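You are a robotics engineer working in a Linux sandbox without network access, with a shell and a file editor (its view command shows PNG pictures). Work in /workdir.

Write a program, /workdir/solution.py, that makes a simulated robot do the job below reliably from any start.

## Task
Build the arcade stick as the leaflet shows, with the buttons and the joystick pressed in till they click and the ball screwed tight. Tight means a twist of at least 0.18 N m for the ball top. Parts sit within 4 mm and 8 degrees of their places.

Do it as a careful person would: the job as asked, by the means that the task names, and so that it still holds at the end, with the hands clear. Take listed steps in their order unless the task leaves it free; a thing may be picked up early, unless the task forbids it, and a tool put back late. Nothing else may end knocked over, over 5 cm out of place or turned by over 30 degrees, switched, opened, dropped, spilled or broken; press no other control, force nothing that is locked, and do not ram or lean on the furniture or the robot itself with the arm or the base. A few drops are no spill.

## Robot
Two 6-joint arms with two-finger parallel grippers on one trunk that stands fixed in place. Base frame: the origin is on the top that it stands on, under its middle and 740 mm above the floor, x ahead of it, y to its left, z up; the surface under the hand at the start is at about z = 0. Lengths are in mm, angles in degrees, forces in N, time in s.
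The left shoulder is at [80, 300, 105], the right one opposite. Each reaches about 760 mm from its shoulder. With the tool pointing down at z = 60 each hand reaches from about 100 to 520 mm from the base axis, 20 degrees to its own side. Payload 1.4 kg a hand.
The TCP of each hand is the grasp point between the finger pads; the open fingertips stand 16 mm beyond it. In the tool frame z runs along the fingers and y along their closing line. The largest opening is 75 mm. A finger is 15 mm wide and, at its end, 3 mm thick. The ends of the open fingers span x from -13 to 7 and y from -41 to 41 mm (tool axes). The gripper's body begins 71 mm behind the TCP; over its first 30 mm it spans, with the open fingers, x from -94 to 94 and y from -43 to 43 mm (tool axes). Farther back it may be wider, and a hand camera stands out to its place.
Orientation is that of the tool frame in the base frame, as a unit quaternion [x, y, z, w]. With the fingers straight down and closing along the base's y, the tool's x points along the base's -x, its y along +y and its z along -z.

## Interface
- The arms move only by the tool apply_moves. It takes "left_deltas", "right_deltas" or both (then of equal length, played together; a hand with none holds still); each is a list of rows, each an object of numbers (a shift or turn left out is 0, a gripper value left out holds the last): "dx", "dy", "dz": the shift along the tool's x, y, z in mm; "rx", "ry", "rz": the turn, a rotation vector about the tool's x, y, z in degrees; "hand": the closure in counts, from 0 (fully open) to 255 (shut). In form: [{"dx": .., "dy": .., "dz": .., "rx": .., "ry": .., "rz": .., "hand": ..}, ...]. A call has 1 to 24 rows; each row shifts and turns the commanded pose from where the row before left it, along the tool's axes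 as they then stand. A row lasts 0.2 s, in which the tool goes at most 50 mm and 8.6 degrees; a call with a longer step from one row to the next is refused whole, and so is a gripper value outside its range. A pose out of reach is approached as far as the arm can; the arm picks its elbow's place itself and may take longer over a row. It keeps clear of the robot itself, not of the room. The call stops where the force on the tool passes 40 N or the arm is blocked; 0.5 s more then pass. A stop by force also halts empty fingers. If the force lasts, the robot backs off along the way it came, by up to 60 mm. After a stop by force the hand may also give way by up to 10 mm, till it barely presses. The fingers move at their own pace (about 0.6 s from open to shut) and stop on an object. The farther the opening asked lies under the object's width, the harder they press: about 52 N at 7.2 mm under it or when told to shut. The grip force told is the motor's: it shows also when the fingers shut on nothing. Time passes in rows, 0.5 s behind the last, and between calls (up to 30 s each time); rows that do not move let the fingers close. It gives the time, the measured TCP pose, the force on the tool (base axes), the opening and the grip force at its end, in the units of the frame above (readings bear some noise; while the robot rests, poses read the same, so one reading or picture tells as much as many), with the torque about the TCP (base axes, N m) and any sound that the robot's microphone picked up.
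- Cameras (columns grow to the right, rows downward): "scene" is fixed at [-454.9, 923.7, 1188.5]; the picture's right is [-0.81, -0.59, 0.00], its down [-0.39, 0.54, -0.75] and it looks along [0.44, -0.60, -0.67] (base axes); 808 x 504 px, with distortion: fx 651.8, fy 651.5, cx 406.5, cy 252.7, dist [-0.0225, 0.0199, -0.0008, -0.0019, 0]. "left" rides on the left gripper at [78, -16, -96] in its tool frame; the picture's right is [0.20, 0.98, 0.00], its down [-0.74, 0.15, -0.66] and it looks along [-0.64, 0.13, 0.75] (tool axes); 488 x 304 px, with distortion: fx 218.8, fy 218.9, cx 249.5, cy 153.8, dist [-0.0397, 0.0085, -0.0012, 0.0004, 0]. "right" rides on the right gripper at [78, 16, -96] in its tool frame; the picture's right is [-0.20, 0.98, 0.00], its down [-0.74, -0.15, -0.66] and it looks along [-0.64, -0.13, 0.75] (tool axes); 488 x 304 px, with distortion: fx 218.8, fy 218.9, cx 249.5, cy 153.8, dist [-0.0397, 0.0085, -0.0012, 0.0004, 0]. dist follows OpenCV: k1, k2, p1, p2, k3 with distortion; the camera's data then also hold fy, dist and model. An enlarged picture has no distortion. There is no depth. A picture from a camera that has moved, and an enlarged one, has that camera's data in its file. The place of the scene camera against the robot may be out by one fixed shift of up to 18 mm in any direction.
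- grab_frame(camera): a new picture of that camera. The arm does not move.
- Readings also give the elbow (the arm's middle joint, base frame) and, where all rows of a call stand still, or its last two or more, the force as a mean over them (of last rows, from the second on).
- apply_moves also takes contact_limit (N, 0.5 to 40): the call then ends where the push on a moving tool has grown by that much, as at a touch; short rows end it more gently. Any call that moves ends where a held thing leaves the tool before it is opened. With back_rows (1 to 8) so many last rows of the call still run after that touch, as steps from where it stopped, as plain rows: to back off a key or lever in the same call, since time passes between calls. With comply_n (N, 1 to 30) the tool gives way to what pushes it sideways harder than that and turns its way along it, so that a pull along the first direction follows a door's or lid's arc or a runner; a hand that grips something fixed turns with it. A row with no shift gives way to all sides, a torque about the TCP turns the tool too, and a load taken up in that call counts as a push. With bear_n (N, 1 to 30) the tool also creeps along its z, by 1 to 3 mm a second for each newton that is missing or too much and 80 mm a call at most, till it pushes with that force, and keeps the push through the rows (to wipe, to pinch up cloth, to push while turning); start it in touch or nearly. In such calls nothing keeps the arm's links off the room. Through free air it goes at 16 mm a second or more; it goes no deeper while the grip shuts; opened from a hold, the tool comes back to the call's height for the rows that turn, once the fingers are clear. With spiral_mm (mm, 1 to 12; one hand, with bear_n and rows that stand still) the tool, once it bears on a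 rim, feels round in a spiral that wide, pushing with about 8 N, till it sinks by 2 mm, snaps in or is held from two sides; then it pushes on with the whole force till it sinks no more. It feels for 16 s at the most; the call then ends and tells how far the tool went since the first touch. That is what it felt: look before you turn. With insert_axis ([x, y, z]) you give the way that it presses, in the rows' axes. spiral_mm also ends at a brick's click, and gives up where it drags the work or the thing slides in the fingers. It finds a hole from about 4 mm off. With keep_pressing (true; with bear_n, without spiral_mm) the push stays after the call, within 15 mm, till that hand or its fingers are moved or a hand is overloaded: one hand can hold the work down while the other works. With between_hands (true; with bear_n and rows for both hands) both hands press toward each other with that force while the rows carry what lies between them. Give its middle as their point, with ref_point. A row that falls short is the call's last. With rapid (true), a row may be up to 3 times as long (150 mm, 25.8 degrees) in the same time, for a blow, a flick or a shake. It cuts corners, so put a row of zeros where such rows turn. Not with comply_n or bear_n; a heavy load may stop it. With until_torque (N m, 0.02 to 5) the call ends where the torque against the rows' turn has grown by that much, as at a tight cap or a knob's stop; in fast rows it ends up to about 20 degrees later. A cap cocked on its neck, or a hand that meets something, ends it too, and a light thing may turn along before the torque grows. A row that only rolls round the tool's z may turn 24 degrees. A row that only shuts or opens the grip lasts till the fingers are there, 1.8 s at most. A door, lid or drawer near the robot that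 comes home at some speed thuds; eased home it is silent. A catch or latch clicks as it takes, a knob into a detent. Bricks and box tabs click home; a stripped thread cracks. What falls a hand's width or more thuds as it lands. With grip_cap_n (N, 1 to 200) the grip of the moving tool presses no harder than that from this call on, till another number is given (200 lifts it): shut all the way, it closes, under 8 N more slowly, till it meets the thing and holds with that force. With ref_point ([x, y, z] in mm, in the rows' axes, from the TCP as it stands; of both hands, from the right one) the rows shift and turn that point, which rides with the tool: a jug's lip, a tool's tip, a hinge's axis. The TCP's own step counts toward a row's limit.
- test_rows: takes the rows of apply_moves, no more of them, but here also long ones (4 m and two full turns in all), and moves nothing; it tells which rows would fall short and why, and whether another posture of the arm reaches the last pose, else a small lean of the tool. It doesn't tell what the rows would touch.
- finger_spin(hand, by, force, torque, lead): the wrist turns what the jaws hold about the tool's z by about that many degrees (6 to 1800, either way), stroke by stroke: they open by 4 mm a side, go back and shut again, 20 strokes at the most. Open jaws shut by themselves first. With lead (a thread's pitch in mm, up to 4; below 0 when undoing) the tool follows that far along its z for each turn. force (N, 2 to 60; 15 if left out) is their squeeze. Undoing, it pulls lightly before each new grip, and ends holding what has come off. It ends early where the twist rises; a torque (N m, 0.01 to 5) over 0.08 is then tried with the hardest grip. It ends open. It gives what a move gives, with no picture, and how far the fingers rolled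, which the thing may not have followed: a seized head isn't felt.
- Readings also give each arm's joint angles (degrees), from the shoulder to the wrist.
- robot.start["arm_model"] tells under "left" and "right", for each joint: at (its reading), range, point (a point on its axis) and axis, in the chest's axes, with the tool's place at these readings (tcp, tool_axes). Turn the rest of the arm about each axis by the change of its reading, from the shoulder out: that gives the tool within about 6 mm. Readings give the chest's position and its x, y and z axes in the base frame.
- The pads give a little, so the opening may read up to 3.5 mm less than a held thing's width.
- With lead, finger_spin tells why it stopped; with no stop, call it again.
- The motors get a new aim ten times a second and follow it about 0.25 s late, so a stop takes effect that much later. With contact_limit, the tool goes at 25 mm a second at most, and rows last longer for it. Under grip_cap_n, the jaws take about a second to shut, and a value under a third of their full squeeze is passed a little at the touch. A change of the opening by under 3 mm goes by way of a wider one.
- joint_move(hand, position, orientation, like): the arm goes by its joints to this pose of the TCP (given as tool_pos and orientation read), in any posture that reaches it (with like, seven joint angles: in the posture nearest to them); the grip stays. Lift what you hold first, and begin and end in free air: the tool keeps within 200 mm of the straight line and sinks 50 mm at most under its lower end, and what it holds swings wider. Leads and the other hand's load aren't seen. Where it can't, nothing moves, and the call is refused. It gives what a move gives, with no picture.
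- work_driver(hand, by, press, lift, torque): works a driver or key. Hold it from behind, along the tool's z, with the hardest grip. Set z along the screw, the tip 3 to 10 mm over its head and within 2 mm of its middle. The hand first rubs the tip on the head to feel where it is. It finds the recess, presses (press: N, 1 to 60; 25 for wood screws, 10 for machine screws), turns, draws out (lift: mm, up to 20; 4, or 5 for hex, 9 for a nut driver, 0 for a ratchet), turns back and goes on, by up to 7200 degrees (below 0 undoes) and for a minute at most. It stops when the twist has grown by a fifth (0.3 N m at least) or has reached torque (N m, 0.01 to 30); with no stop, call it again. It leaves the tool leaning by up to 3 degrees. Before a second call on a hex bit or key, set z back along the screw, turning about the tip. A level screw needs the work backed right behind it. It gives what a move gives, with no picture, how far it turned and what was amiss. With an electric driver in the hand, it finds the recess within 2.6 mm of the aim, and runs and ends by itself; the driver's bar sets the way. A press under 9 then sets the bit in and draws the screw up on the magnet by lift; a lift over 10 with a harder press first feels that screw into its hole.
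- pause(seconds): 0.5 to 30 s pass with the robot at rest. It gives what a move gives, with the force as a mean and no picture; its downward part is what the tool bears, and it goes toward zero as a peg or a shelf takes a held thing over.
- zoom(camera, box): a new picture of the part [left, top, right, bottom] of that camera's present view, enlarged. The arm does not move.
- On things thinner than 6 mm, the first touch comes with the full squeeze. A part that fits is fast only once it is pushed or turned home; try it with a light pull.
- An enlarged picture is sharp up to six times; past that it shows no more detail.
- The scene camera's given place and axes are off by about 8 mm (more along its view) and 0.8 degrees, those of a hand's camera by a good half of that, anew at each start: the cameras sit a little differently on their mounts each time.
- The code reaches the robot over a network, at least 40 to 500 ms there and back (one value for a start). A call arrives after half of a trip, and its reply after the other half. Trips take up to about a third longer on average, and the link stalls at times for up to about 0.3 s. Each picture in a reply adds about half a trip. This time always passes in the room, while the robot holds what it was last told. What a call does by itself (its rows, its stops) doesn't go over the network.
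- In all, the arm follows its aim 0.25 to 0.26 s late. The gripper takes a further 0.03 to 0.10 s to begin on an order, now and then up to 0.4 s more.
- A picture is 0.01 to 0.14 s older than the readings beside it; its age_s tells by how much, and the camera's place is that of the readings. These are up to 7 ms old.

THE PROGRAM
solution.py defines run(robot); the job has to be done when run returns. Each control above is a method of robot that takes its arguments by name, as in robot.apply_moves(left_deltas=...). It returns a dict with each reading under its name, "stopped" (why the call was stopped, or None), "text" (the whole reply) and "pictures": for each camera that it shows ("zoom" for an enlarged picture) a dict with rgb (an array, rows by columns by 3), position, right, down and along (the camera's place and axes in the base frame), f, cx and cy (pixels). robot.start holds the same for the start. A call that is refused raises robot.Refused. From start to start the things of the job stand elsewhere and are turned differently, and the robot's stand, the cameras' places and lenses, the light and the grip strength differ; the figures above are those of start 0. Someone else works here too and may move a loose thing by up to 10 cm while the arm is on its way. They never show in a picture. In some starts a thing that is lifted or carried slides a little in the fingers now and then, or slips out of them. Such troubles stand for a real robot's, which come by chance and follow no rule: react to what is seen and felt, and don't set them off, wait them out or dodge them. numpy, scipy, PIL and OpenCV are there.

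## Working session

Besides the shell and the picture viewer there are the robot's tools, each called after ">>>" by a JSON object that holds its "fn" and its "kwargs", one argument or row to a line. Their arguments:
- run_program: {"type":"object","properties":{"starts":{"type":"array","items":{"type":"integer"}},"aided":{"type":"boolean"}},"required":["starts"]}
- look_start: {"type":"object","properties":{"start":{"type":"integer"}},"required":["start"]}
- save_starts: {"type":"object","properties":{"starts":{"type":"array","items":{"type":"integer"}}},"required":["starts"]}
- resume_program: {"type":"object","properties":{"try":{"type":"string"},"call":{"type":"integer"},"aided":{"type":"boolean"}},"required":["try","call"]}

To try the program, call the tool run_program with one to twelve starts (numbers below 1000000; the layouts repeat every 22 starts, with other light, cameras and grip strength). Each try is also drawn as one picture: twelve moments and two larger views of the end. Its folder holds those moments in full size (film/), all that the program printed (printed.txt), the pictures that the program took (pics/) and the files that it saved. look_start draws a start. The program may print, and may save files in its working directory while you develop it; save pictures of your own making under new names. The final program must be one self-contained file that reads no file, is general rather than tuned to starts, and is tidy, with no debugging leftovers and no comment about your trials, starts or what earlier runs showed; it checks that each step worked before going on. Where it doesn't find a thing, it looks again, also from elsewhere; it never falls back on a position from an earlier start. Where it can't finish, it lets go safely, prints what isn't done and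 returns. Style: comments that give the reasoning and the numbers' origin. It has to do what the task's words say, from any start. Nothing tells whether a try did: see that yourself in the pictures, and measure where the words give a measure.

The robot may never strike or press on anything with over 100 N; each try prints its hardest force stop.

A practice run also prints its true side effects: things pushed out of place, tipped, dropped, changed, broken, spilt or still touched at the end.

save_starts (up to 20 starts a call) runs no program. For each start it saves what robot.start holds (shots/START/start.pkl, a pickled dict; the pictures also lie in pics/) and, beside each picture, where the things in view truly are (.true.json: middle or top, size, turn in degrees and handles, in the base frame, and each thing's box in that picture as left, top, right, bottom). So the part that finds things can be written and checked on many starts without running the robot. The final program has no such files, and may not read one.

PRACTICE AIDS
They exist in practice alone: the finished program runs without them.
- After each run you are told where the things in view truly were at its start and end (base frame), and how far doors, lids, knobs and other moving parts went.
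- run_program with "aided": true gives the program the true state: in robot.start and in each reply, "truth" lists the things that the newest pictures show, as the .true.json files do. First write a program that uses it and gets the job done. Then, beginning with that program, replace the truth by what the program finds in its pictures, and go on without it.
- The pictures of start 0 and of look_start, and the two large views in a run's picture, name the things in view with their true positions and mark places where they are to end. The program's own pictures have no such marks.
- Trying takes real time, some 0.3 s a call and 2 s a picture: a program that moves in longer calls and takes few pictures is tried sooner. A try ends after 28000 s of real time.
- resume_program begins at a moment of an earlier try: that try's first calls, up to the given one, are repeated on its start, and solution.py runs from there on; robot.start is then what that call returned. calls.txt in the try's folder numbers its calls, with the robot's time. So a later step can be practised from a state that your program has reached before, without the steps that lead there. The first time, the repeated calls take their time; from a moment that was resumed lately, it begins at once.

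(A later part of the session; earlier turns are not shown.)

```bash
cd /workdir; wc -l src/*.py; ls runs | tail -15; cat src/j_job.py
```

```text
   123 src/a_base.py
   360 src/b_arm.py
   196 src/c_vision.py
   170 src/d_models.py
   346 src/e_find.py
   185 src/f_clear.py
   243 src/g_bench.py
   168 src/h_plan.py
   187 src/i_scout.py
   415 src/j_job.py
    94 src/z_dev.py
  2487 total
029_start100
029_start116
029_start121
030_start132
030_start133
030_start134
030_start135
030_start136
030_start137
030_start139
030_start140
030_start141
030_start142
030_start143
030_start145
# ---------------------------------------------------------------- the job

TIP = np.array([0.0, 0.0, 16.0])    # between the fingertips, in the tool's frame
FIRM, GRIP, WASHER_GRIP, TURNING_GRIP = 200, 200, 30, 15   # caps on the grip; 200 lifts the cap
# The ball has to bear 0.18 N m.  The reading has up to 0.1 of the wrist's own friction in it,
# and as much again is margin.
TIGHT = 0.38
# Where a blocked part is tried next, from the place that the picture gives.
DITHER = np.array([(0, 0, 0), (0, 0, 0), (1.3, 0, 0), (-0.7, 1.2, 0), (-0.7, -1.2, 0)])
# The parts on the shaft pass only within about 1 mm of the right spot, which is looked for among these.
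NEARBY, PICTURE_ERROR = block(*[np.arange(-3.5, 3.6, 0.25)] * 2, (0,)), 1.3


class Job(Scout):
    intent = None   # the tool's pose that the present step works toward

    def build(self):
        """Goes through the leaflet's steps; returns the seats that are not done."""
        try:
            self.calibrate()
            for seat in SEATS:
                self.persist(seat)
                self.bench.done += 1
                checkpoint(self, "seat")  # dev
        except Setback as setback:
            print(f"Giving up: {setback}.")
        self.withdraw()
        return SEATS[self.bench.done:]

    def persist(self, seat):
        for setbacks in range(8):
            try:
                if setbacks:
                    self.recover(seat, setbacks)
                if seat not in SEATS[:self.bench.filled]:
                    if not self.load:
                        self.fetch(seat)
                    self.insert(seat)
                return self.fasten(seat)
            except Setback as setback:
                print(f"The {seat.kind.name}: {setback}.")
                self.note("SETBACK")  # dev
                if self.intent is not None:
                    self.bench.shunned.append((self.arm, self.intent))
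                self.intent = None
        raise Setback(f"the {seat.kind.name} could not be fitted")

    def holds(self, kind):
        """The pads give by up to 3.5 mm, and a button is 4 mm thinner beside its flange."""
        return max(3, kind.width - 7.5) < self.arm.opening < kind.width + 3

    def let_go(self, rise):
        self.load = None
        self.lift(rise, min(self.arm.opening + 10, FULL_OPENING), 2)

    def recover(self, seat, setbacks):
        """Gets the hand into free air, and what is known back in line with what is there."""
        arm, bench = self.arm, self.bench
        if self.load and not self.holds(self.load.kind):
            bench.lose(self.load.kind, place_of(arm.tool), 110)
            # Lost over its seat, it may have fallen in; the check of the seat will tell.
            bench.filled += int(apart(place_of(arm.tool), carry(bench.case, [seat.place])[0]) < 20)
            self.load = None
        rise = np.clip(150 - arm.tool[2, 3], 0, 50)   # at 150 the hand and its load are above everything
        if self.load:
            self.lift(rise)
        else:
            self.let_go(min(rise, 30))
        if not bench.case_known:
            self.find_case_again()
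        if self.load and setbacks % 2 == 0:
            self.put_down(seat)

    def withdraw(self):
        """Sets down what is still held and takes both hands away from the work."""
        try:
            if self.load and self.holds(self.load.kind):
                self.put_down(SEATS[self.bench.filled])
            self.let_go(20)
            headings = np.array([0, -20, 20, 40, 60])[:, None] * np.eye(6)[0] * DEGREE
            self.use(self.arms[1])
            options = parked(self.arm) + headings
            room = clearance(self.arm, options, self.bench.solids(self.arm), hand_spheres(FULL_OPENING))
            self.travel(options[room.argmax()])
        except Setback as setback:
            print(f"The hands could not be taken away: {setback}.")

    # ---- taking a part

    def fetch(self, seat):
        """Takes up a part for this seat, by way of stopovers where no single grip will do."""
        bench, kind = self.bench, seat.kind
        for _ in range(8):
            self.search(bench.complete, bench.looks_due)
            bench.looks_due = 0
            if not self.search(lambda: bench.parts(kind), 8):
                bench.lose(kind, place_of(bench.case), 250)
                if not self.search(lambda: bench.parts(kind), 14):
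                    bench.filled += 1   # it may be in its seat after all; the check of the seat will tell
                    raise Setback("it was not found")
            chosen = plan(bench, self.calibrated, seat)
            self.note("---", kind.name, chosen.arm.side, round(chosen.cost, 1), chosen.direct, chosen.part.middle, "pitch", round(180 - tilt_of(chosen.tool) / DEGREE), "tilt", round(tilt_of(chosen.part.frame) / DEGREE))  # dev
            self.use(chosen.arm)
            if self.take(chosen.part, chosen.tool):
                if chosen.direct:
                    return
                self.put_down(seat)
        raise Setback("no grip brings it to its seat")

    def aim_grip(self, known, tool):
        """Looks closely at a part: the part, its pose as seen from here and the grip on it; None if it isn't as known."""
        bench, kind, middle, was = self.bench, known.kind, known.middle, known.frame
        self.survey()
        view = self.look(middle)
        bench.take_in(view)
        for part in bench.parts(kind):
            along = part.frame[:3, 2] @ was[:3, 2]
            if length(part.middle - middle) < 12 and (abs(along) if kind is SLEEVE else along) > 0.94:
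                # Far out the arm's height is in doubt by some mm, so the part's apparent size has a say too.
                found = fit(view, part.frame, glossy(kind), [3, 3, 2.5] + [0.5 * DEGREE] * 3, 2,
                            shift(*part.middle), bench.hiding(view, part))
                self.note("seen", middle_of(kind, found.pose) - middle, middle_of(kind, found.pose) - part.middle, round(part.sharpness, 1), round(found.support, 2))  # dev
                if found.support < 0.5:
                    raise Setback("it does not show from there")
                seen = middle_of(kind, found.pose)
                turned = wrap(yaw_of(part.frame) - yaw_of(was), np.pi) * (abs(was[2, 2]) < 0.5)
                return part, shift(*(seen - part.middle)) @ part.frame, upright(*seen, turned) @ shift(*-middle) @ tool
        return None

    def take(self, known, tool):
        """Takes up a part with this grip, unless it turns out not to be as known; tells which."""
        arm, bench, kind = self.arm, self.bench, known.kind
        self.intent = tool
        # A leaning hand looks from farther back along its fingers, so that the part stays in the picture.
        self.hover(shift(*-45 * level(tool[:3, 2])) @ tool, max(100 - tool[2, 3], 55), kind.width + JAW_ROOM)
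        aimed = self.aim_grip(known, tool)
        if not aimed or not arm.solve(aimed[2])[1] or bench.askew(aimed[0], aimed[2]) > 24 * DEGREE:
            self.note("not as known")  # dev
            return False
        part, frame, tool = aimed
        arm.follow(np.vstack([arm.solve(tool)[0], climb(arm, tool, tool[2, 3] + 25)])[::-1], 14.0)
        if length(arm.force) > 9 and length(place_of(arm.tool - tool)) > 4:
            raise Setback("the hand has met something on its way down")
        arm.trim(np.zeros(3), place_of(tool), across=1.5, tries=3)
        if length(place_of(arm.tool - tool)) > 5:
            raise Setback("the hand does not get to it")
        if kind is WASHER and not part.on_stand:
            arm.sink(TIP, tip_height(arm.tool) - frame[2, 3] + 3)   # it lies flat, so the fingertips touch down
        held = inverse(arm.tool) @ frame
        arm.fingers(0, 6, grip_cap_n=WASHER_GRIP if kind is WASHER else GRIP)
        self.note("gripped", Arm.difference(tool, arm.tool), arm.opening)  # dev
        if not self.holds(kind):
            raise Setback(f"the fingers closed to {arm.opening} mm")
        bench.loose.remove(part)
        self.load, self.intent = Load(kind, shift(y=-middle_of(kind, held)[1]) @ held), None
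        return True

    def see_load(self, view, off):
        kind, held = self.load
        found = sight_load(view, kind, held, off)
        self.note("held", view, found, view.tool @ held)  # dev
        if not self.holds(kind) or found.support < 0.5:
            raise Setback("it does not show between the fingers")
        self.load = Load(kind, inverse(view.tool) @ found.pose)

    def put_down(self, seat):
        """Sets the load down on the table, as upright as the hand can hold it."""
        arm, bench, (kind, held) = self.arm, self.bench, self.load
        tool = self.intent = plan_put_down(bench, self.calibrated, arm, seat, held)
        self.hover(tool, 70)
        self.see_load(self.look(), 4)
        self.see_load(self.look(place_of(arm.tool)), 2)
        outline = carry(tool @ self.load.held, np.vstack([piece.points for piece in kind.pieces]))
        tool = shift(z=-min(outline[:, 2].min(), tip_height(tool) - 1)) @ tool
        arm.go(shift(z=10) @ tool)
        arm.go(shift(z=-1.5) @ tool, 4.0, free=False)
        frame = arm.tool @ self.load.held
        tilt = settle(kind, frame)[0]
        middle = level(middle_of(kind, frame)) + dict(kind.fallen).get(tilt, kind.height / 2) * UP
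        yaw = np.arctan2(frame[1, 2], frame[0, 2]) if tilt else yaw_of(frame)
        bench.loose.append(Part(kind, resting(kind, middle, yaw, tilt), SURE))
        self.note("put down", place_of(frame), round(tilt_of(frame) / DEGREE))  # dev
        self.intent = None
        self.let_go(40)

    # ---- bringing it into its seat

    def see_case(self, view, off):
        """The case as seen from here, which is what counts for aiming from here."""
        before = self.bench.case
        case = self.bench.sight_case(view, self.cover(view), off)
        if case is None:
            self.bench.case_known = False
            raise Setback("the case does not show")
        self.note("case", Arm.difference(before, case))  # dev
        if apart(place_of(case), place_of(before)) > 15 or abs(wrap(yaw_of(case) - yaw_of(before))) > 6 * DEGREE:
            raise Setback("the case has been moved")
        return case

    def insert(self, seat):
        arm, bench, kind = self.arm, self.bench, seat.kind
        homes = upright(*seat.place, YAWS)
        costs = seating_costs(bench, arm, seat, bench.case @ homes @ inverse(self.load.held))
        if kind is JOYSTICK:
            costs[np.arange(len(YAWS)) % QUARTER > 0] = np.inf
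        if costs.min() == np.inf:
            raise Setback("as it is held, it cannot be brought to its seat")
        home = homes[costs.argmin()]
        self.intent = bench.case @ home @ inverse(self.load.held)
        self.hover(self.intent, seat.entry + 20)
        view = self.look()
        self.see_load(view, 4)
        case = self.see_case(view, 5)
        self.link.heard = ""

        def offset():
            return untwist(inverse(case @ home) @ arm.tool @ self.load.held)

        for dither in DITHER if seat in SNAP_SEATS else DITHER[:2]:
            if length(offset()[:2]) > 4 or length(offset()[3:5]) > 4 * DEGREE or not 2 < offset()[2] - seat.entry < 9:
                arm.go(case @ home @ shift(z=seat.entry + 5) @ inverse(self.load.held), 8.0)
            view = self.look(place_of(arm.tool @ self.load.held))
            self.see_load(view, 2)
            case = self.see_case(view, 3)
            foot, tool = place_of(self.load.held), case @ home @ inverse(self.load.held)
            self.note("seen", offset())  # dev
            rim = carry(case @ home, [dither + seat.rim * UP])[0]
            arm.trim(foot, rim, seat.entry + 3.5 - seat.rim, 0.7, yaw_of(tool) if kind is JOYSTICK else None)
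            self.note("trimmed", offset())  # dev
            if seat in SNAP_SEATS:
                # Stopped by a rim, the soft arm presses with about half a newton for each mm that is left.
                arm.sink(foot, offset()[2] - seat.rim + 8.5)
                entered = offset()[2] < seat.rim - 4.5
            else:
                if seat.entry > seat.rim:
                    arm.sink(foot, offset()[2] - seat.rim - 3)   # over the stud, which leaves 2 mm of play
                entered = offset()[2] < seat.rim + 7.5 and self.tap_in(foot, rim)
            self.note("sunk", offset())  # dev
            if length(offset()[:2]) > 8:
                raise Setback("it has slid off beside its seat")
            if entered:
                break
            if offset()[2] < seat.entry + 2:
                arm.sink(foot, offset()[2] - seat.entry - 5)
        else:
            raise Setback("it does not go in")
        if seat.stop < seat.rim - 12:
            arm.go(case @ home @ shift(z=seat.stop) @ inverse(self.load.held), 5.0, free=False)
            self.note("lowered", offset())  # dev
        bench.filled, self.intent = bench.filled + 1, None
        self.let_go(22 if kind in BUTTON_KINDS else 45 if kind is WASHER else 35)

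    def tap_in(self, foot, rim):
        """Taps the load down wherever it is most likely to go past `rim`, till it does; tells whether it has.

        Pressed on, it sticks too fast to be slid about.  Heights are in doubt by up to 3 mm and
        the ball goes on by 4 only, so a first tap beside its hole feels where the stud's top is.
        """
        arm = self.arm
        play, drop, heights = (1.1, 2.5, []) if self.load.kind is BALL else (0.7, 5, [0])
        chances = np.exp(-(length(NEARBY) / PICTURE_ERROR) ** 2 / 2)
        passes = apart(NEARBY[:, None], NEARBY) < play
        for _ in range(14):
            spot = NEARBY[(passes @ chances).argmax()] if heights else np.array([3.5, 0, 0])
            arm.trim(foot, rim + spot, max(np.median(heights or 0), 0) + 4, tries=3)
            arm.sink(foot, arm.levers(foot)[0][2] - rim[2] + 10)
            landed = arm.levers(foot)[0] - rim
            self.note("tap", np.r_[landed, 0, 0, 0], spot[:2])  # dev
            if heights and landed[2] < np.median(heights) - drop:
                return True
            heights.append(landed[2])
            chances[apart(NEARBY, landed) < play] *= 0.15
        return False

    # ---- making it fast

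    def check_seat(self, seat):
        """Looks from above whether the part is in its seat; returns the seat's pose as seen from there."""
        bench, kind = self.bench, seat.kind
        top = carry(bench.case, [seat.place])[0] + kind.height * UP
        if apart(place_of(self.arm.tool), top) > 25:
            tools = seat_grips(bench, seat)
            costs = np.array([pose_costs(bench, arm, tools, (seat.stop, 40), kind.width + 7) + LEANING_COSTS[:, None]
                              for arm in self.calibrated])
            number, *best = np.unravel_index(costs.argmin(), costs.shape)
            self.use(self.calibrated[number])
            self.hover(tools[tuple(best)], 50, kind.width + 10)
            self.see_case(self.look(), 5)
        view = self.look(top)
        home = self.see_case(view, 5) @ shift(*seat.place)

        def fitted(rise, pieces):
            return fit(view, home @ shift(z=rise), pieces, [1, 1, 3] + [1 * DEGREE] * 3, 3 * view.sharpness(top))

        hanging = fitted(seat.rim, kind.pieces)
        # Until it is made fast, the ball stands 6 mm high, a button 2, or more if it has stuck aslant.
        shares = [colour_share(view, kind, home @ shift(z=rise), seated_pieces(seat)) for rise in (1, 6, 12) if kind.colour]
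        self.note("seated", view, fitted(1, seated_pieces(seat)), home, np.round(shares, 2).tolist(), round(hanging.support, 2))  # dev
        if hanging.support > 0.7 and hanging.pose[2, 3] - home[2, 3] > 18:
            bench.loose.append(Part(kind, hanging.pose, SURE))
        elif max(shares) > 0.8 if shares else fitted(1, seated_pieces(seat)).support > 0.55:
            return home
        else:
            bench.lose(kind, top, 110)
        bench.filled -= 1
        raise Setback("it is not in its seat")

    def fasten(self, seat):
        home = self.check_seat(seat)
        if seat is BALL_SEAT:
            self.screw(home)
            self.check_seat(seat)
        elif seat in SNAP_SEATS and "snap" not in self.link.heard:
            self.press_home(seat, home)

    def press_home(self, seat, home):
        """A button is pressed with the shut fingertips, the joystick by its shaft; the catches take 6 to 18 N."""
        arm, is_stick = self.arm, seat is STICK_SEAT
        contact = place_of(home) + (JOYSTICK.grip - JOYSTICK.below + 2 if is_stick else seat.kind.height) * UP
        rotation = arm.tool[:3, :3]
        arm.go(pose(rotation, contact - rotation @ TIP), 6.0, 25 if is_stick else 0, 3, free=False)
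        if is_stick:
            arm.fingers(0, 4, grip_cap_n=FIRM)
        for force in (8, 11, 14, 18, 23, 28):
            # Fingertips that have strayed by more than a cap's radius press on nothing.
            if "snap" not in self.link.heard and length(carry(arm.tool, [TIP])[0] - contact) < 10:
                arm.press(TIP, force)
                self.note("pressed", np.r_[carry(arm.tool, [TIP])[0] - contact, 0, 0, 0], force)  # dev
        arm.aim = None
        self.lift(40, 25, 2) if is_stick else self.lift(15)
        if "snap" not in self.link.heard:
            raise Setback("it has not clicked")

    # ---- the ball

    def sweep(self, arm, frame, held):
        """Postures that turn a held part clockwise about its axis, 5 degrees each, and which of them will do."""
        q, found = arm.solve(frame @ upright(0, 0, 0, -np.arange(72) * 5 * DEGREE) @ inverse(held))
        room = clearance(arm, q, self.bench.solids(arm), hand_spheres(BALL.width + 25))
        return q, found & (arm.range_left(q) > 2 * DEGREE) & (q[:, 2] > 28 * DEGREE) & (room > 2)

    def stroke(self, postures):
        """Turns the ball through these postures, or till it resists.  Returns how many it has passed.

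        The light grip slips at about 0.3 N m, so the stroke cannot strip the thread or turn the case.
        """
        arm = self.arm
        try:
            arm.follow(postures, 38.0, free=False, until_torque=0.15, grip_cap_n=TURNING_GRIP)
        except Setback as stop:
            self.note("stroke", stop)  # dev
            arm.anchor()
        return np.abs(postures - arm.q).sum(1).argmin()

    def longest_stroke(self, home):
        best = (-np.inf,)
        for arm in self.calibrated:
            # The wrist's dead sector points at the arm's base; the sweep begins there.
            away = np.arctan2(*(place_of(home) - arm.base)[1::-1])
            frame = upright(*place_of(home), away + np.pi)
            for tool, leaning in zip(grips_on(BALL, frame, np.zeros(1))[:, 0], LEANING_COSTS):
                q, good = self.sweep(arm, frame, inverse(tool) @ frame)
                numbers = np.flatnonzero(good)
                run = max(np.split(numbers, np.flatnonzero(np.diff(numbers) > 1) + 1), key=len)
                worth = len(run) - 2 * leaning + 5 * (arm is self.arm)
                if len(run) > 10 and worth > best[0]:
                    best = (worth, arm, q[run], carry(inverse(tool), [place_of(frame) + BALL_MIDDLE * UP])[0])
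        if len(best) == 1:
            raise Setback("no hand can turn it")
        return best[1:]

    def screw(self, home):
        """Turns the ball down stroke by stroke, about six and a half turns, till it is tight."""
        home = home @ shift(z=2.5)   # halfway down the thread
        arm, q, middle = self.longest_stroke(home)
        if arm is not self.arm:
            self.use(arm)
            self.hover(arm.tool_for(q[len(q) // 2]), 50, BALL.width + 25)
            home = self.see_case(self.look(), 5) @ shift(*BALL_SEAT.place) @ shift(z=2.5)
            arm, q, middle = self.longest_stroke(home)
        self.hover(arm.tool_for(q[0]), 35, BALL.width + 25)
        arm.go(arm.tool_for(q[0]))
        turned, resisted = 0, False
        while turned < 9 * 72:
            arm.aim_at(arm.aim)
            arm.trim(middle, place_of(home) + BALL_MIDDLE * UP, across=0.9)
            arm.fingers(0, 4, grip_cap_n=TURNING_GRIP)
            if not self.holds(BALL):
                raise Setback("the fingers have missed it")
            # Tested here, at a stroke's start, the wrist has all its range left for twisting.
            if (resisted or turned > 5.5 * 72) and self.tighten():
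                return self.let_go(40)
            reached = self.stroke(q[np.abs(q - arm.q).sum(1).argmin():])
            turned, resisted = turned + max(reached, 10), np.abs(q[-1] - arm.q).max() > 10 * DEGREE
            self.note("stroke", np.r_[carry(arm.tool, [middle])[0] - place_of(home) - BALL_MIDDLE * UP, 0, 0, 0], reached * 5, turned * 5, arm.torque, arm.opening)  # dev
            arm.follow(q[np.abs(q - arm.q).sum(1).argmin()::-1], 38.0, BALL.width + 25, 2)
        raise Setback("it does not get tight")

    def tighten(self):
        """Twists the ball with a firm grip, a few degrees at a time, till it has borne TIGHT three times running."""
        arm, borne = self.arm, []
        arm.fingers(0, 3, grip_cap_n=FIRM)
        while len(borne) < 20:
            # The pads and the thread creep, so little more than half of what is asked is left to read.
            borne.append(arm.wring(TIGHT * min(2 + 0.2 * len(borne), 2.8)))
            self.note("wrung", np.round(arm.torque, 2).tolist(), arm.opening, round(arm.q[5] / DEGREE, 1))  # dev
            if borne[-1] < TIGHT / 2 or min(([0, 0] + borne)[-3:]) >= TIGHT:
                break
        arm.relax()
        return min(borne[-3:]) >= TIGHT and self.holds(BALL)


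def run(robot):
    undone = Job(robot).build()
    print("Not done: " + ", ".join(seat.kind.name for seat in undone) if undone else "The arcade stick is built.")
```

```bash
cd /workdir; cat src/d_models.py src/e_find.py
```

```text
# ---------------------------------------------------------------- the parts and the case

# The plastics' colours against white (RGB), and their hues in degrees.
COLOURS = {"red": (0.76, 0.22, 0.19), "orange": (0.95, 0.50, 0.17), "yellow": (0.87, 0.71, 0.14),
           "green": (0.22, 0.55, 0.29), "blue": (0.21, 0.39, 0.79), "purple": (0.44, 0.27, 0.67)}
HUES = {"red": 3, "orange": 25, "yellow": 47, "green": 132, "blue": 221, "purple": 265}

# Sizes as measured in enlarged pictures of the parts.
CASE_HEIGHT, CASE_HALF = 52.0, np.array([140.0, 88.0])
FLANGE_AT = 22.0        # a button's flange rests on the plate this far above its foot
PLATE_AT = 27.5         # likewise the joystick's mounting plate
PLATE_TOP, SHOULDER_AT, SHAFT_TOP = 29.0, 62.0, 73.0
STAND_HEIGHT = 14.0     # the washer lies on a loose wooden block
STAND = block((-18, 18), (-12, 12), (0, STAND_HEIGHT))
SLEEVE_HEIGHT = 31.0
BALL_RADIUS, BALL_MIDDLE = 17.5, 14.5


@dataclass(eq=False)
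class Kind:
    """A kind of part.

    `pieces` model its outline; `radius` and `height` bound it.  The fingers close on
    `width`, at `grip` above the foot, and their tips reach `below` lower than that.
    `fallen` lists how else it can come to rest: the tilt of its axis and its middle's height.
    """
    name: str
    colour: str
    pieces: list
    radius: float
    height: float
    width: float
    grip: float
    below: float
    fallen: tuple = ()


def chroma(colour):
    """The direction in RGB in which a colour differs from every grey, so shadows don't show."""
    rgb = np.array(COLOURS[colour])
    return unit(rgb - rgb.mean()) * 0.7


def button(colour, body):
    tint = chroma(colour)
    pieces = [Piece(np.vstack([ring(body - 1.5), drum(body, 1.8, FLANGE_AT)]), tint),
              Piece(np.vstack([drum(body + 1.95, FLANGE_AT, 24.8), ring(body + 1.1, 25.7)]), tint),
              Piece(np.vstack([drum(body - 2.75, 25, 28), ring(body - 3.8, 29.2), ring(5, 29.8)]), tint)]
    # On its side it rests on the foot's rim and on the wider flange, which lifts the top by 5 degrees.
    return Kind(colour + " button", colour, pieces, body + 2, 30.0, 2 * body + 3.9, 23.5, 9.0,
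                ((85 * DEGREE, body + 1.3), (np.pi, 15.0)))


def ball_points():
    heights = BALL_RADIUS * np.sin(np.linspace(-np.arcsin(BALL_MIDDLE / BALL_RADIUS), 1.5, 22))
    return np.vstack([ring(np.sqrt(BALL_RADIUS ** 2 - z * z), BALL_MIDDLE + z) for z in heights])


def joystick_pieces():
    """Mounting plate, body, shaft, threaded stud, and the dark switch on each side of the body."""
    pieces = [Piece(block((-27, 27), (-27, 27), (PLATE_AT, PLATE_TOP)), GREY, False, either=1),
              Piece(block((-22.25, 22.25), (-22.25, 22.25), (0, PLATE_AT)), None, False),
              Piece(drum(4.5, PLATE_TOP, SHOULDER_AT), GREY, either=1),
              Piece(np.vstack([drum(3, SHOULDER_AT, SHAFT_TOP - 1), ring(2, SHAFT_TOP)]), GREY, either=1)]
    for side in turn(np.arange(4)[:, None] * np.pi / 2 * UP):
        pieces.append(Piece(block((22.3,), (-12, 12), (5.5, 17.5)) @ side.T, DARK, False, faces=side[:, 0]))
    return pieces


BUTTONS = {colour: button(colour, 11.8 if colour in ("orange", "purple") else 14.8) for colour in COLOURS}
BUTTON_KINDS = list(BUTTONS.values())
JOYSTICK = Kind("joystick", None, joystick_pieces(), 38.0, SHAFT_TOP, 9.0, 50.0, 12.0)
WASHER = Kind("dust washer", None, [Piece(drum(20, 0, 2), DARK)], 20.0, 2.0, 40.0, 1.0, 6.0)
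SLEEVE = Kind("shaft sleeve", "red", [Piece(drum(8, 0, SLEEVE_HEIGHT), chroma("red"))],
              8.0, SLEEVE_HEIGHT, 16.0, 23.0, 9.0, ((np.pi / 2, 8.0),))
BALL = Kind("ball top", "red", [Piece(ball_points(), chroma("red"))],
            BALL_RADIUS, 32.0, 2 * BALL_RADIUS, BALL_MIDDLE, 9.0)
KINDS = BUTTON_KINDS + [JOYSTICK, WASHER, SLEEVE, BALL]

# The leaflet's steps 2 to 8: which part goes where, with its foot in the case's frame.
# On the way there, so far above that place, it meets its hole or the stud (`entry`), the fit
# gets close (`rim`), and the hand has to stop (`stop`).
Seat = namedtuple("Seat", "kind place entry rim stop")
BUTTON_SEATS = [Seat(BUTTONS[colour], (x, y, -FLANGE_AT), FLANGE_AT, FLANGE_AT, 13.5) for colour, x, y in (
    ("orange", 26, 60), ("purple", 68, 60),
    ("red", -16, -4), ("yellow", 26, 8), ("green", 68, 8), ("blue", 110, -4),
    ("green", -16, -48), ("blue", 26, -36), ("red", 68, -36), ("yellow", 110, -48))]
STICK_SEAT = Seat(JOYSTICK, (-89, -10, -PLATE_AT), PLATE_AT, PLATE_AT, 2.0)


def seat_on_shaft(kind, foot, rim, stop):
    return Seat(kind, (*STICK_SEAT.place[:2], foot - PLATE_AT), SHAFT_TOP - foot, rim - foot, stop - foot)


# The washer falls the last 10 mm, since the fingertips reach below it.
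WASHER_SEAT = seat_on_shaft(WASHER, PLATE_TOP, SHOULDER_AT, PLATE_TOP + 10)
SLEEVE_SEAT = seat_on_shaft(SLEEVE, PLATE_TOP + WASHER.height, SHOULDER_AT, PLATE_TOP + 7)
BALL_SEAT = seat_on_shaft(BALL, SHOULDER_AT, SHAFT_TOP, SHOULDER_AT + 2)
SNAP_SEATS = BUTTON_SEATS + [STICK_SEAT]
SEATS = SNAP_SEATS + [WASHER_SEAT, SLEEVE_SEAT, BALL_SEAT]


def placed(pieces, frame):
    return [piece._replace(points=carry(frame, piece.points)) for piece in pieces]


def glossy(kind):
    """The pieces for measuring a part that is known to be there: a rim may mirror the room and show no colour."""
    return [piece._replace(either=0.25) if kind.colour else piece for piece in kind.pieces]


def middle_of(kind, frame):
    return place_of(frame) + frame[..., :3, 2] * kind.height / 2


def resting(kind, middle, yaw=0.0, tilt=0.0):
    return pose(turn(yaw * UP) @ turn([0, tilt, 0]), middle) @ shift(z=-kind.height / 2)


def hole_piece(seat):
    if seat is STICK_SEAT:
        outline = block((-22.55, 22.55), (-22.55, 22.55), (0,))
    else:
        outline = ring(seat.kind.radius - 1.75)
    return Piece(outline + (*seat.place[:2], 0), DARK, False, 3.0)


def label_pieces():
    """The dark strip on the case with its four coloured patches."""
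    pieces = [Piece(block((-131, -1), (47, 77.2), (0,)), DARK, False)]
    for x, colour in ((-105.6, "red"), (-78.2, "yellow"), (-50.9, "green"), (-23.6, "blue")):
        corners = block((-9.9, 9.9), (-10.5, 10.5), (0,))
        corners[:, 0] += 0.495 * corners[:, 1]
        pieces.append(Piece(corners + (x, 62.1, 0), unit(np.array(COLOURS[colour])) * 0.6, False))
    return pieces


def seated_pieces(seat):
    """What shows of a part in its seat, in the part's frame."""
    if seat in BUTTON_SEATS:
        return seat.kind.pieces[1:]
    return [piece._replace(solid=piece.solid and seat is not WASHER_SEAT)
            for piece in seat.kind.pieces if piece.faces is None]


def case_pieces(filled, done):
    """What shows on top of the case when the first `filled` seats hold their parts.

    A part that is not among the first `done` may still stand high, so it only counts for what it hides.
    """
    pieces = label_pieces() + [hole_piece(seat) for seat in SNAP_SEATS[filled:]]
    for number, seat in enumerate(SEATS[:filled]):
        pieces += [piece if number < done else piece._replace(tint=None)
                   for piece in placed(seated_pieces(seat), shift(*seat.place))]
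    return pieces


def case_body(case):
    return carry(case, block((-CASE_HALF[0], CASE_HALF[0]), (-CASE_HALF[1], CASE_HALF[1]), (-CASE_HEIGHT, 0)))


# The leaflet is a loose board that leans back behind the case.  Its frame lies in the board, at
# the middle of its lower edge, with z up the slope; these are its two dark pictures (y and z).
LEAFLET_LEAN, LEAFLET_HALF, LEAFLET_HEIGHT = 30 * DEGREE, 211.0, 310.0
LEAFLET_PICTURES = ([(-46.5, 85), (-155.5, 85), (-155.5, 17), (-46.5, 17)],
                    [(141, 92), (42.5, 73), (42.5, 58.5), (58.5, 17.5), (159.5, 37.5), (159.5, 52.5)])


def leaning(x, y=0.0, yaw=0.0):
    return upright(x, y, 0, yaw) @ pose(turn([0, LEAFLET_LEAN, 0]), np.zeros(3))
# ---------------------------------------------------------------- finding things in a picture

def grid_around(centre, half, cell):
    steps = np.arange(-half, half + cell / 2, cell)
    return np.stack(np.meshgrid(centre[0] + steps, centre[1] + steps, indexing="ij"), -1)


def from_above(view, grid, z, mask):
    """The picture laid on a level plane, and where it shows that plane."""
    points = np.dstack([grid, np.full(grid.shape[:2], z)])
    return sample(view.image, view.pixels(points)), view.shows(points, mask)


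def peaks(scores, count, apart):
    """The places of the highest scores, no two closer than `apart` cells."""
    scores = scores.copy()
    for _ in range(count):
        i, j = np.unravel_index(scores.argmax(), scores.shape)
        yield i, j
        scores[max(0, i - apart):i + apart + 1, max(0, j - apart):j + apart + 1] = -np.inf


def case_pattern(filled, yaw, cell):
    """Where the case's top is dark (channel 0) and coloured (channel 1), seen from above."""
    half = int(170 / cell)
    pattern = np.zeros((2, 2 * half + 1, 2 * half + 1), np.float32)

    def paint(points, dark, coloured):
        corners = cv2.convexHull(((carry(upright(0, 0, 0, yaw), points)[:, 1::-1] / cell + half) * 16).astype(np.int32))
        for layer, value in zip(pattern, (dark, coloured)):
            cv2.fillConvexPoly(layer, corners, value, shift=4)

    paint(case_body(np.eye(4)) * 0.95, -0.6, -0.6)
    strip, *patches = label_pieces()
    paint(strip.points, 0.3, 0.3)
    for patch in patches:
        paint(patch.points, 0, 1.5)
    for number, seat in enumerate(SNAP_SEATS):
        paint(hole_piece(seat).points, float(number >= filled), float(number < filled and seat is not STICK_SEAT))
    return np.dstack(pattern)


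def find_case(view, filled, done, mask, heights=(0.0,)):
    """The case's pose as this picture alone tells it, or None.

    Before the calibration the camera's height is in doubt, so several are tried.
    """
    cell, yaws, guesses = 5.0, np.arange(60) * 6 * DEGREE, []
    grid = grid_around(view.eye[:2] + 150 * unit(view.camera[:2, 2]), 330, cell)
    patterns = [case_pattern(filled, yaw, cell) for yaw in yaws]
    for z in CASE_HEIGHT + np.array(heights):
        image, seen = from_above(view, grid, z, mask)
        value = image.max(2)
        ground = cv2.morphologyEx(value, cv2.MORPH_CLOSE, np.ones((13, 13), np.uint8))
        dark = np.clip((0.65 - value / (ground + 1e-3)) / 0.25, 0, 1)
        coloured = np.clip(((value - image.min(2)) / (value + 0.1) - 0.25) / 0.2, 0, 1)
        marks = np.dstack([dark * (1 - coloured), coloured]) * seen[..., None]
        half = len(patterns[0]) // 2
        marks = np.pad(marks, ((half, half), (half, half), (0, 0)))
        scores = np.array([cv2.matchTemplate(marks, pattern, cv2.TM_CCORR) for pattern in patterns])
        guesses += [(scores[:, i, j].max(), upright(*grid[i, j], z, yaws[scores[:, i, j].argmax()]))
                    for i, j in peaks(scores.max(0), 2, 4)]
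    guesses.sort(key=lambda guess: -guess[0])
    # A score of 90 is about three holes, the least that can fix the pose.
    fits = [fit(view, guess, case_pieces(filled, done), [25] * 3 + [6 * DEGREE] * 3, 8, view.tool, mask)
            for score, guess in guesses[:3] if score > max(90, 0.8 * guesses[0][0])]
    best = max(fits, key=lambda found: found.count * found.support, default=None)
    return best if best and best.support > 0.66 and best.count > 100 else None


def find_fingers(view):
    """The tool's true pose, by the fingers' outline.  The camera may sit over 10 mm off its place."""
    pieces, mask = hand_pieces(view.opening), np.zeros(view.size[::-1], np.uint8)
    starts = [view.tool @ shift(*step) for step in block(*[(-7, 0, 7)] * 3)]
    reach = view.focal[0] / 25   # 5 mm at the fingertips
    fits = [fit(view, start, pieces, [8] * 3 + [0.5 * DEGREE] * 3, reach, view.tool, mask) for start in starts]
    return max(fits, key=lambda found: found.support)


def find_leaflet(views, masks, case):
    """The leaflet's pose, by the edges of its dark pictures in all these views, or None."""
    marks = []
    for outline in LEAFLET_PICTURES:
        corners = np.insert(np.array(outline, float), 0, 0, 1)
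        for corner, side in zip(corners, np.roll(corners, -1, 0) - corners):
            outward = unit(np.cross(side, [1, 0, 0])) * np.sign(np.cross(side, [1, 0, 0]) @ (corner - corners.mean(0)))
            count = int(length(side) / 25) + 1
            marks += [(corner + side * (i + 0.5) / count, outward) for i in range(count)]
    points, normals = np.moveaxis(marks, 1, 0)
    best = np.array([530, case[1, 3], 0])
    # First coarsely, in steps that the gap between a pair of probes bridges, then finely.
    for spans, counts, probe in (((60, 200, 12 * DEGREE), (21, 67, 9), 5.0), ((6, 6, 3 * DEGREE), (9, 9, 9), 2.0)):
        options = best + block(*[np.linspace(-span, span, count) for span, count in zip(spans, counts)])
        inside, outside = (carry(leaning(*options.T), points + side * probe * normals) for side in (-1, 1))
        contrast, seen = np.zeros((2,) + inside.shape[:2])
        for view, mask in zip(views, masks):
            dark, light = (sample(view.image.min(2), view.pixels(each)) for each in (inside, outside))
            weights = view.shows(inside, mask) * view.sharpness(inside) ** 2
            contrast += weights * np.clip(1 - dark / (light + 0.01), -0.4, 0.4)
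            seen += weights
        scores = (contrast / (seen + 0.1)).mean(1)
        best = options[scores.argmax()]
    print("dev: leaflet", best * [1, 1, 57.3], round(scores.max(), 2))  # dev
    return leaning(*best) if scores.max() > 0.15 else None


def calibrate(arms, sightings, fingers):
    """Fits the arms' errors, their cameras' mounts and the case's pose to what was seen.

    `sightings` and `fingers` are pairs of a view and a fit in it, of the case and of the
    fingers.  Returns the case's pose and how badly each sighting agrees (1 is usual).
    """
    def whiten(found, floor):
        return np.linalg.cholesky(inverse(inverse(found.information) + np.diag(np.square(floor)))).T

    groups = []
    for arm in arms:
        mine = [(view, found) for view, found in sightings if view.arm is arm]
        tips = [(view, found) for view, found in fingers if view.arm is arm]
        groups.append(dict(
            arm=arm, q=np.array([view.q for view, _ in mine]), way=np.array([view.way for view, _ in mine]),
            camera_in_case=np.array([inverse(found.pose) @ view.camera for view, found in mine]),
            # What this model of the arm cannot explain: about 0.6 mm and 0.15 degrees.
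            weights=np.array([whiten(found, [0.6] * 3 + [0.15 * DEGREE] * 3) for _, found in mine]),
            tips=[(inverse(view.camera) @ found.pose, whiten(found, [0.1] * 3 + [0.3 * DEGREE] * 3))
                  for view, found in tips]))
    first = sightings[0][1].pose
    mount_spread = np.array([5] * 3 + [0.6 * DEGREE] * 3)

    def unpack(state):
        case = upright(first[0, 3] + state[0], first[1, 3] + state[1], CASE_HEIGHT, yaw_of(first) + state[2] * DEGREE)
        return case, [(USUAL_ERRORS + own[:3] * ERROR_SPREAD, arm.given_mount @ twist(own[3] * mount_spread),
                       shift(*arm.base) @ twist(USUAL_FOOT + own[4] * FOOT_SPREAD) @ shift(*-arm.base))
                      for arm, own in zip(arms, state[3:].reshape(-1, 5, 6))]

    def misses(state):
        case, models = unpack(state)
        of_case, of_fingers = [], []
        for group, (errors, mount, foot) in zip(groups, models):
            of_fingers += [weight @ untwist(mount @ tool) for tool, weight in group["tips"]]
            if len(group["q"]):
                tools = foot @ group["arm"].nominal(group["q"] + group["arm"].bend(group["q"], group["way"], errors))
                miss = untwist(inverse(tools) @ case @ group["camera_in_case"] @ inverse(mount))
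                of_case += list(np.einsum("nij,nj->ni", group["weights"], miss))
        return np.array(of_case), np.ravel(of_fingers)

    def residuals(state):
        of_case, of_fingers = misses(state)
        # Damping large misses keeps one false sighting from spoiling the rest.
        of_case = of_case / (1 + (length(of_case)[:, None] / 6) ** 2) ** 0.35
        return np.r_[of_case.ravel(), of_fingers, state[3:]]

    state = least_squares(residuals, np.zeros(3 + 30 * len(arms)), max_nfev=40, ftol=1e-4).x
    case, models = unpack(state)
    for arm, model in zip(arms, models):
        arm.errors, arm.mount, arm.foot = model
    views = [view for arm in arms for view, _ in sightings if view.arm is arm]
    return case, dict(zip(views, length(misses(state)[0]) / np.sqrt(6)))


def colour_mask(view, colour):
    """The pixels that clearly have this colour, and next to them the faint ones of rims and shaded sides."""
    hue, saturation, value = cv2.split(cv2.cvtColor(view.image, cv2.COLOR_RGB2HSV))
    # Red, orange and yellow lie 22 degrees apart; the others have more room.
    off = np.abs(wrap(hue - HUES[colour], 360)) - (10 if HUES[colour] < 60 else 20)
    clear = (off < 0) & (saturation > 0.4) & (saturation * value > 0.09)
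    own = np.ptp(COLOURS[colour]) / max(COLOURS[colour])
    faint = (off < 5) & (saturation > 0.22 * own) & (saturation * value > 0.025)
    return faint & cv2.dilate(clear.astype(np.uint8), np.ones((11, 11), np.uint8))


def silhouette(view, frame, pieces):
    mask = np.zeros(view.size[::-1], np.uint8)
    for piece in pieces:
        corners = np.clip(view.hull(carry(frame, piece.points))[1], -9999, 9999)
        cv2.fillConvexPoly(mask, (corners * 8).round().astype(np.int32), 1, shift=3)
    return mask


def colour_share(view, kind, frame, pieces):
    shape = silhouette(view, frame, pieces) & (1 - view.cover())
    return np.count_nonzero(shape & colour_mask(view, kind.colour)) / max(np.count_nonzero(shape), 1)


def shown_share(view, frame, pieces, mask):
    points = carry(frame, np.vstack([piece.points for piece in pieces]))
    return view.shows(points, mask).mean()


def refit(view, kind, frame, mask, off=8.0):
    """Fits a resting part that may be so far off.

    Its height and tilt are kept, since what it rests on tells them better than a picture does.
    """
    middle = middle_of(kind, frame)
    turning = 8 * DEGREE if kind is JOYSTICK or abs(frame[2, 2]) < 0.9 else 1e-4
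    found = fit(view, frame, kind.pieces, [off, off, 1.5, 0.5 * DEGREE, 0.5 * DEGREE, turning],
                max(2.0, 0.9 * off * view.sharpness(middle)), shift(*middle), mask)
    ray = middle_of(kind, found.pose) - view.eye
    spot = view.eye + ray * (middle[2] - view.eye[2]) / ray[2]
    return found._replace(pose=upright(*spot, yaw_of(found.pose @ inverse(frame))) @ shift(*-middle) @ frame)


def sight_load(view, kind, held, off):
    """Fits the part between the fingers.  They centre it, but it can slide and swing between the pads."""
    pivot = view.tool @ shift(z=16 - kind.below)
    spread = np.array([2, 0.5, 2, 1 * DEGREE, 3 * DEGREE, 2 * DEGREE if kind is JOYSTICK else 1e-4])
    swings = np.array([-15, 0, 15]) * DEGREE
    if kind is BALL:
        swings, spread[3:] = (0,), 1e-4   # its outline tells nothing of its tilt

    def attempt(step):
        guess = pivot @ twist(step) @ inverse(pivot) @ view.tool @ held
        return fit(view, guess, glossy(kind), spread, off * view.sharpness(place_of(pivot)), pivot)

    found = attempt(np.zeros(6))
    if found.support < 0.75:
        slid = max(map(attempt, block((-5, 0, 5), (0,), (-3, 3, 9), (0,), swings, (0,))), key=lambda each: each.support)
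        # Of so many attempts, one fits a little better by chance.
        return slid if slid.support > found.support + 0.15 else found
    return found


def explain_blob(view, blob, centre, kinds, tumbled, floor, mask):
    """Which of these parts, resting how, a patch of colour is: (kind, pose) or None."""
    def overlap(kind, frame):
        shape = silhouette(view, frame, kind.pieces) & (1 - mask)
        return np.count_nonzero(shape & blob) / max(np.count_nonzero(shape | blob), 1)

    def judge(kind, guess):
        found = refit(view, kind, guess, mask)
        share = overlap(kind, found.pose)
        good = share > 0.78 and found.support > 0.6 and shown_share(view, found.pose, kind.pieces, mask) > 0.7
        return good * (2.4 * share + 0.6 * found.support), kind, found.pose

    options = [judge(kind, resting(kind, view.on_plane(centre, floor + kind.height / 2)[0])) for kind in kinds]
    if max(option[0] for option in options) < 2.8:
        for kind in tumbled.intersection(kinds):
            for tilt, height in kind.fallen:
                middle = view.on_plane(centre, floor + height)[0]
                guesses = [resting(kind, middle, yaw, tilt) for yaw in np.arange(12 if tilt < 3 else 1) * 30 * DEGREE]
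                shares = np.array([overlap(kind, guess) for guess in guesses])
                # Parts mostly stand, so a fallen one has to fit clearly better.
                options += [(score - 0.1, *rest) for score, *rest in
                            (judge(kind, guesses[i]) for i in np.argsort(-shares)[:3] if shares[i] > 0.6)]
    score, kind, frame = max(options, key=lambda option: option[0])
    return (kind, frame) if score > 0 else None


def find_coloured(view, wanted, tumbled, floor, mask):
    """The coloured parts that rest at this height, as (kind, pose); the `tumbled` kinds may have fallen over."""
    found = []
    for colour in COLOURS:
        kinds = [kind for kind in KINDS if kind in wanted and kind.colour == colour]
        if not kinds:
            continue
        count, labels, stats, centres = cv2.connectedComponentsWithStats(colour_mask(view, colour) & (1 - mask))
        for label in range(1, count):
            scale = view.focal[0] / max(view.depth(view.on_plane(centres[label], floor + 16)[0]), 1)
            # In square mm: from the sleeve seen end on to a button that the picture's corner stretches.
            if scale > 0.4 and 150 < stats[label, cv2.CC_STAT_AREA] / scale ** 2 < 4000:
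                blob = cv2.morphologyEx((labels == label).astype(np.uint8), cv2.MORPH_CLOSE, np.ones((5, 5), np.uint8))
                found.append(explain_blob(view, blob, centres[label], kinds, tumbled, floor, mask))
    return [each for each in found if each]


def find_outline(view, outlines, z, mask):
    """Where on a level plane edges run along one of these closed outlines: (place, its number).

    Only the edges' directions count, not which side is lighter: their angles are doubled.
    """
    cell, half = 2.5, 18
    grid = grid_around(view.eye[:2] + 150 * unit(view.camera[:2, 2]), 300, cell)
    image, seen = from_above(view, grid, z, mask)
    slope = np.einsum("kij,k->ij", np.gradient(image.mean(2)), [1, 1j])
    field = seen * slope ** 2 / (np.abs(slope) ** 2 + 0.008 ** 2)
    field = np.pad(np.dstack([field.real, field.imag]).astype(np.float32), ((half, half), (half, half), (0, 0)))
    scores = []
    for outline in outlines:
        points = outline[:, 0] + 1j * outline[:, 1]
        sides = np.roll(points, -1) - points
        marks = points[:, None] + sides[:, None] * np.linspace(0.1, 0.9, 240 // len(points))
        pattern = np.zeros((2 * half + 1,) * 2, complex)
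        cells = tuple((axis / cell).round().astype(int) + half for axis in (marks.real, marks.imag))
        np.add.at(pattern, cells, -(sides / np.abs(sides))[:, None] ** 2 / marks.size)
        scores.append(cv2.matchTemplate(field, np.dstack([pattern.real, pattern.imag]).astype(np.float32), cv2.TM_CCORR))
    scores = np.array(scores)
    # A lone corner scores a half.
    return [(grid[i, j], scores[:, i, j].argmax()) for i, j in peaks(scores.max(0), 3, 8) if scores[:, i, j].max() > 0.5]


def surface(view, frame, points, mask):
    """The colours at these points of a part, where they show."""
    points = carry(frame, points)
    return sample(view.image, view.pixels(points))[view.shows(points, mask)]


def is_joystick(view, found, mask):
    """Its plate is evenly grey; the few points behind the shaft are left out."""
    plate = surface(view, found.pose, np.vstack([ring(14, PLATE_TOP), ring(22, PLATE_TOP)]), mask)
    if found.support < 0.72 or len(plate) < 70:
        return False
    low, high = np.percentile(plate.mean(1), [15, 85])
    return low > 0.2 and high < 1.25 * low and np.median(np.ptp(plate, axis=1)) < 0.12


def is_washer(view, found, mask):
    """It is a black ring on a lighter ground."""
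    face, ground = (surface(view, found.pose, ring(radius, 2), mask) for radius in (13, 25))
    if found.support < 0.8 or len(face) < 36 or len(ground) < 24:
        return False
    return np.percentile(face.max(1), 90) < min(0.45, 0.7 * np.median(ground.max(1)))


def find_joysticks(view, floor, mask):
    yaws = np.arange(12) * 7.5 * DEGREE
    squares = [carry(upright(0, 0, 0, yaw), ring(27 * np.sqrt(2), 0, 8)[1::2]) for yaw in yaws]
    fits = [refit(view, JOYSTICK, upright(*spot, floor, yaws[number]), mask, 4)
            for spot, number in find_outline(view, squares, floor + PLATE_TOP, mask)]
    return [(JOYSTICK, found.pose) for found in fits if is_joystick(view, found, mask)]


def find_washers(view, floors, mask):
    """The washer's apparent size tells on which of these heights it lies."""
    washers = []
    for spot, _ in find_outline(view, [ring(20)], np.mean(floors) + 2, mask):
        guess = upright(*spot, np.mean(floors))
        free = fit(view, guess, WASHER.pieces, [15, 15, 15, 0.5 * DEGREE, 0.5 * DEGREE, 1e-4], 4, mask=mask).pose
        floor = min(floors, key=lambda z: abs(z - free[2, 3]))
        found = refit(view, WASHER, upright(*view.on_plane(view.pixels(place_of(free)), floor)[0]), mask, 2)
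        if abs(free[2, 3] - floor) < 15 and is_washer(view, found, mask):
            washers.append((WASHER, found.pose))
    return washers


STAND_YAWS = np.arange(24) * 7.5 * DEGREE


def stand_hints(view, washer, mask):
    """For each of STAND_YAWS, how well the wood that shows under the washer fits a stand turned that way."""
    red, _, blue = np.moveaxis(view.image, -1, 0)
    # Wood has half as much blue as red; the table and the shadows on it are grey.
    wood = np.clip(((red - blue) / (red + 0.05) - 0.2) / 0.15, -1, 1)
    wood *= (1 - mask) & (1 - silhouette(view, washer, WASHER.pieces))
    shapes = [silhouette(view, upright(*washer[:2, 3], 0, yaw), [Piece(STAND, None)]) for yaw in STAND_YAWS]
    return np.array([wood[shape > 0].sum() for shape in shapes])
```

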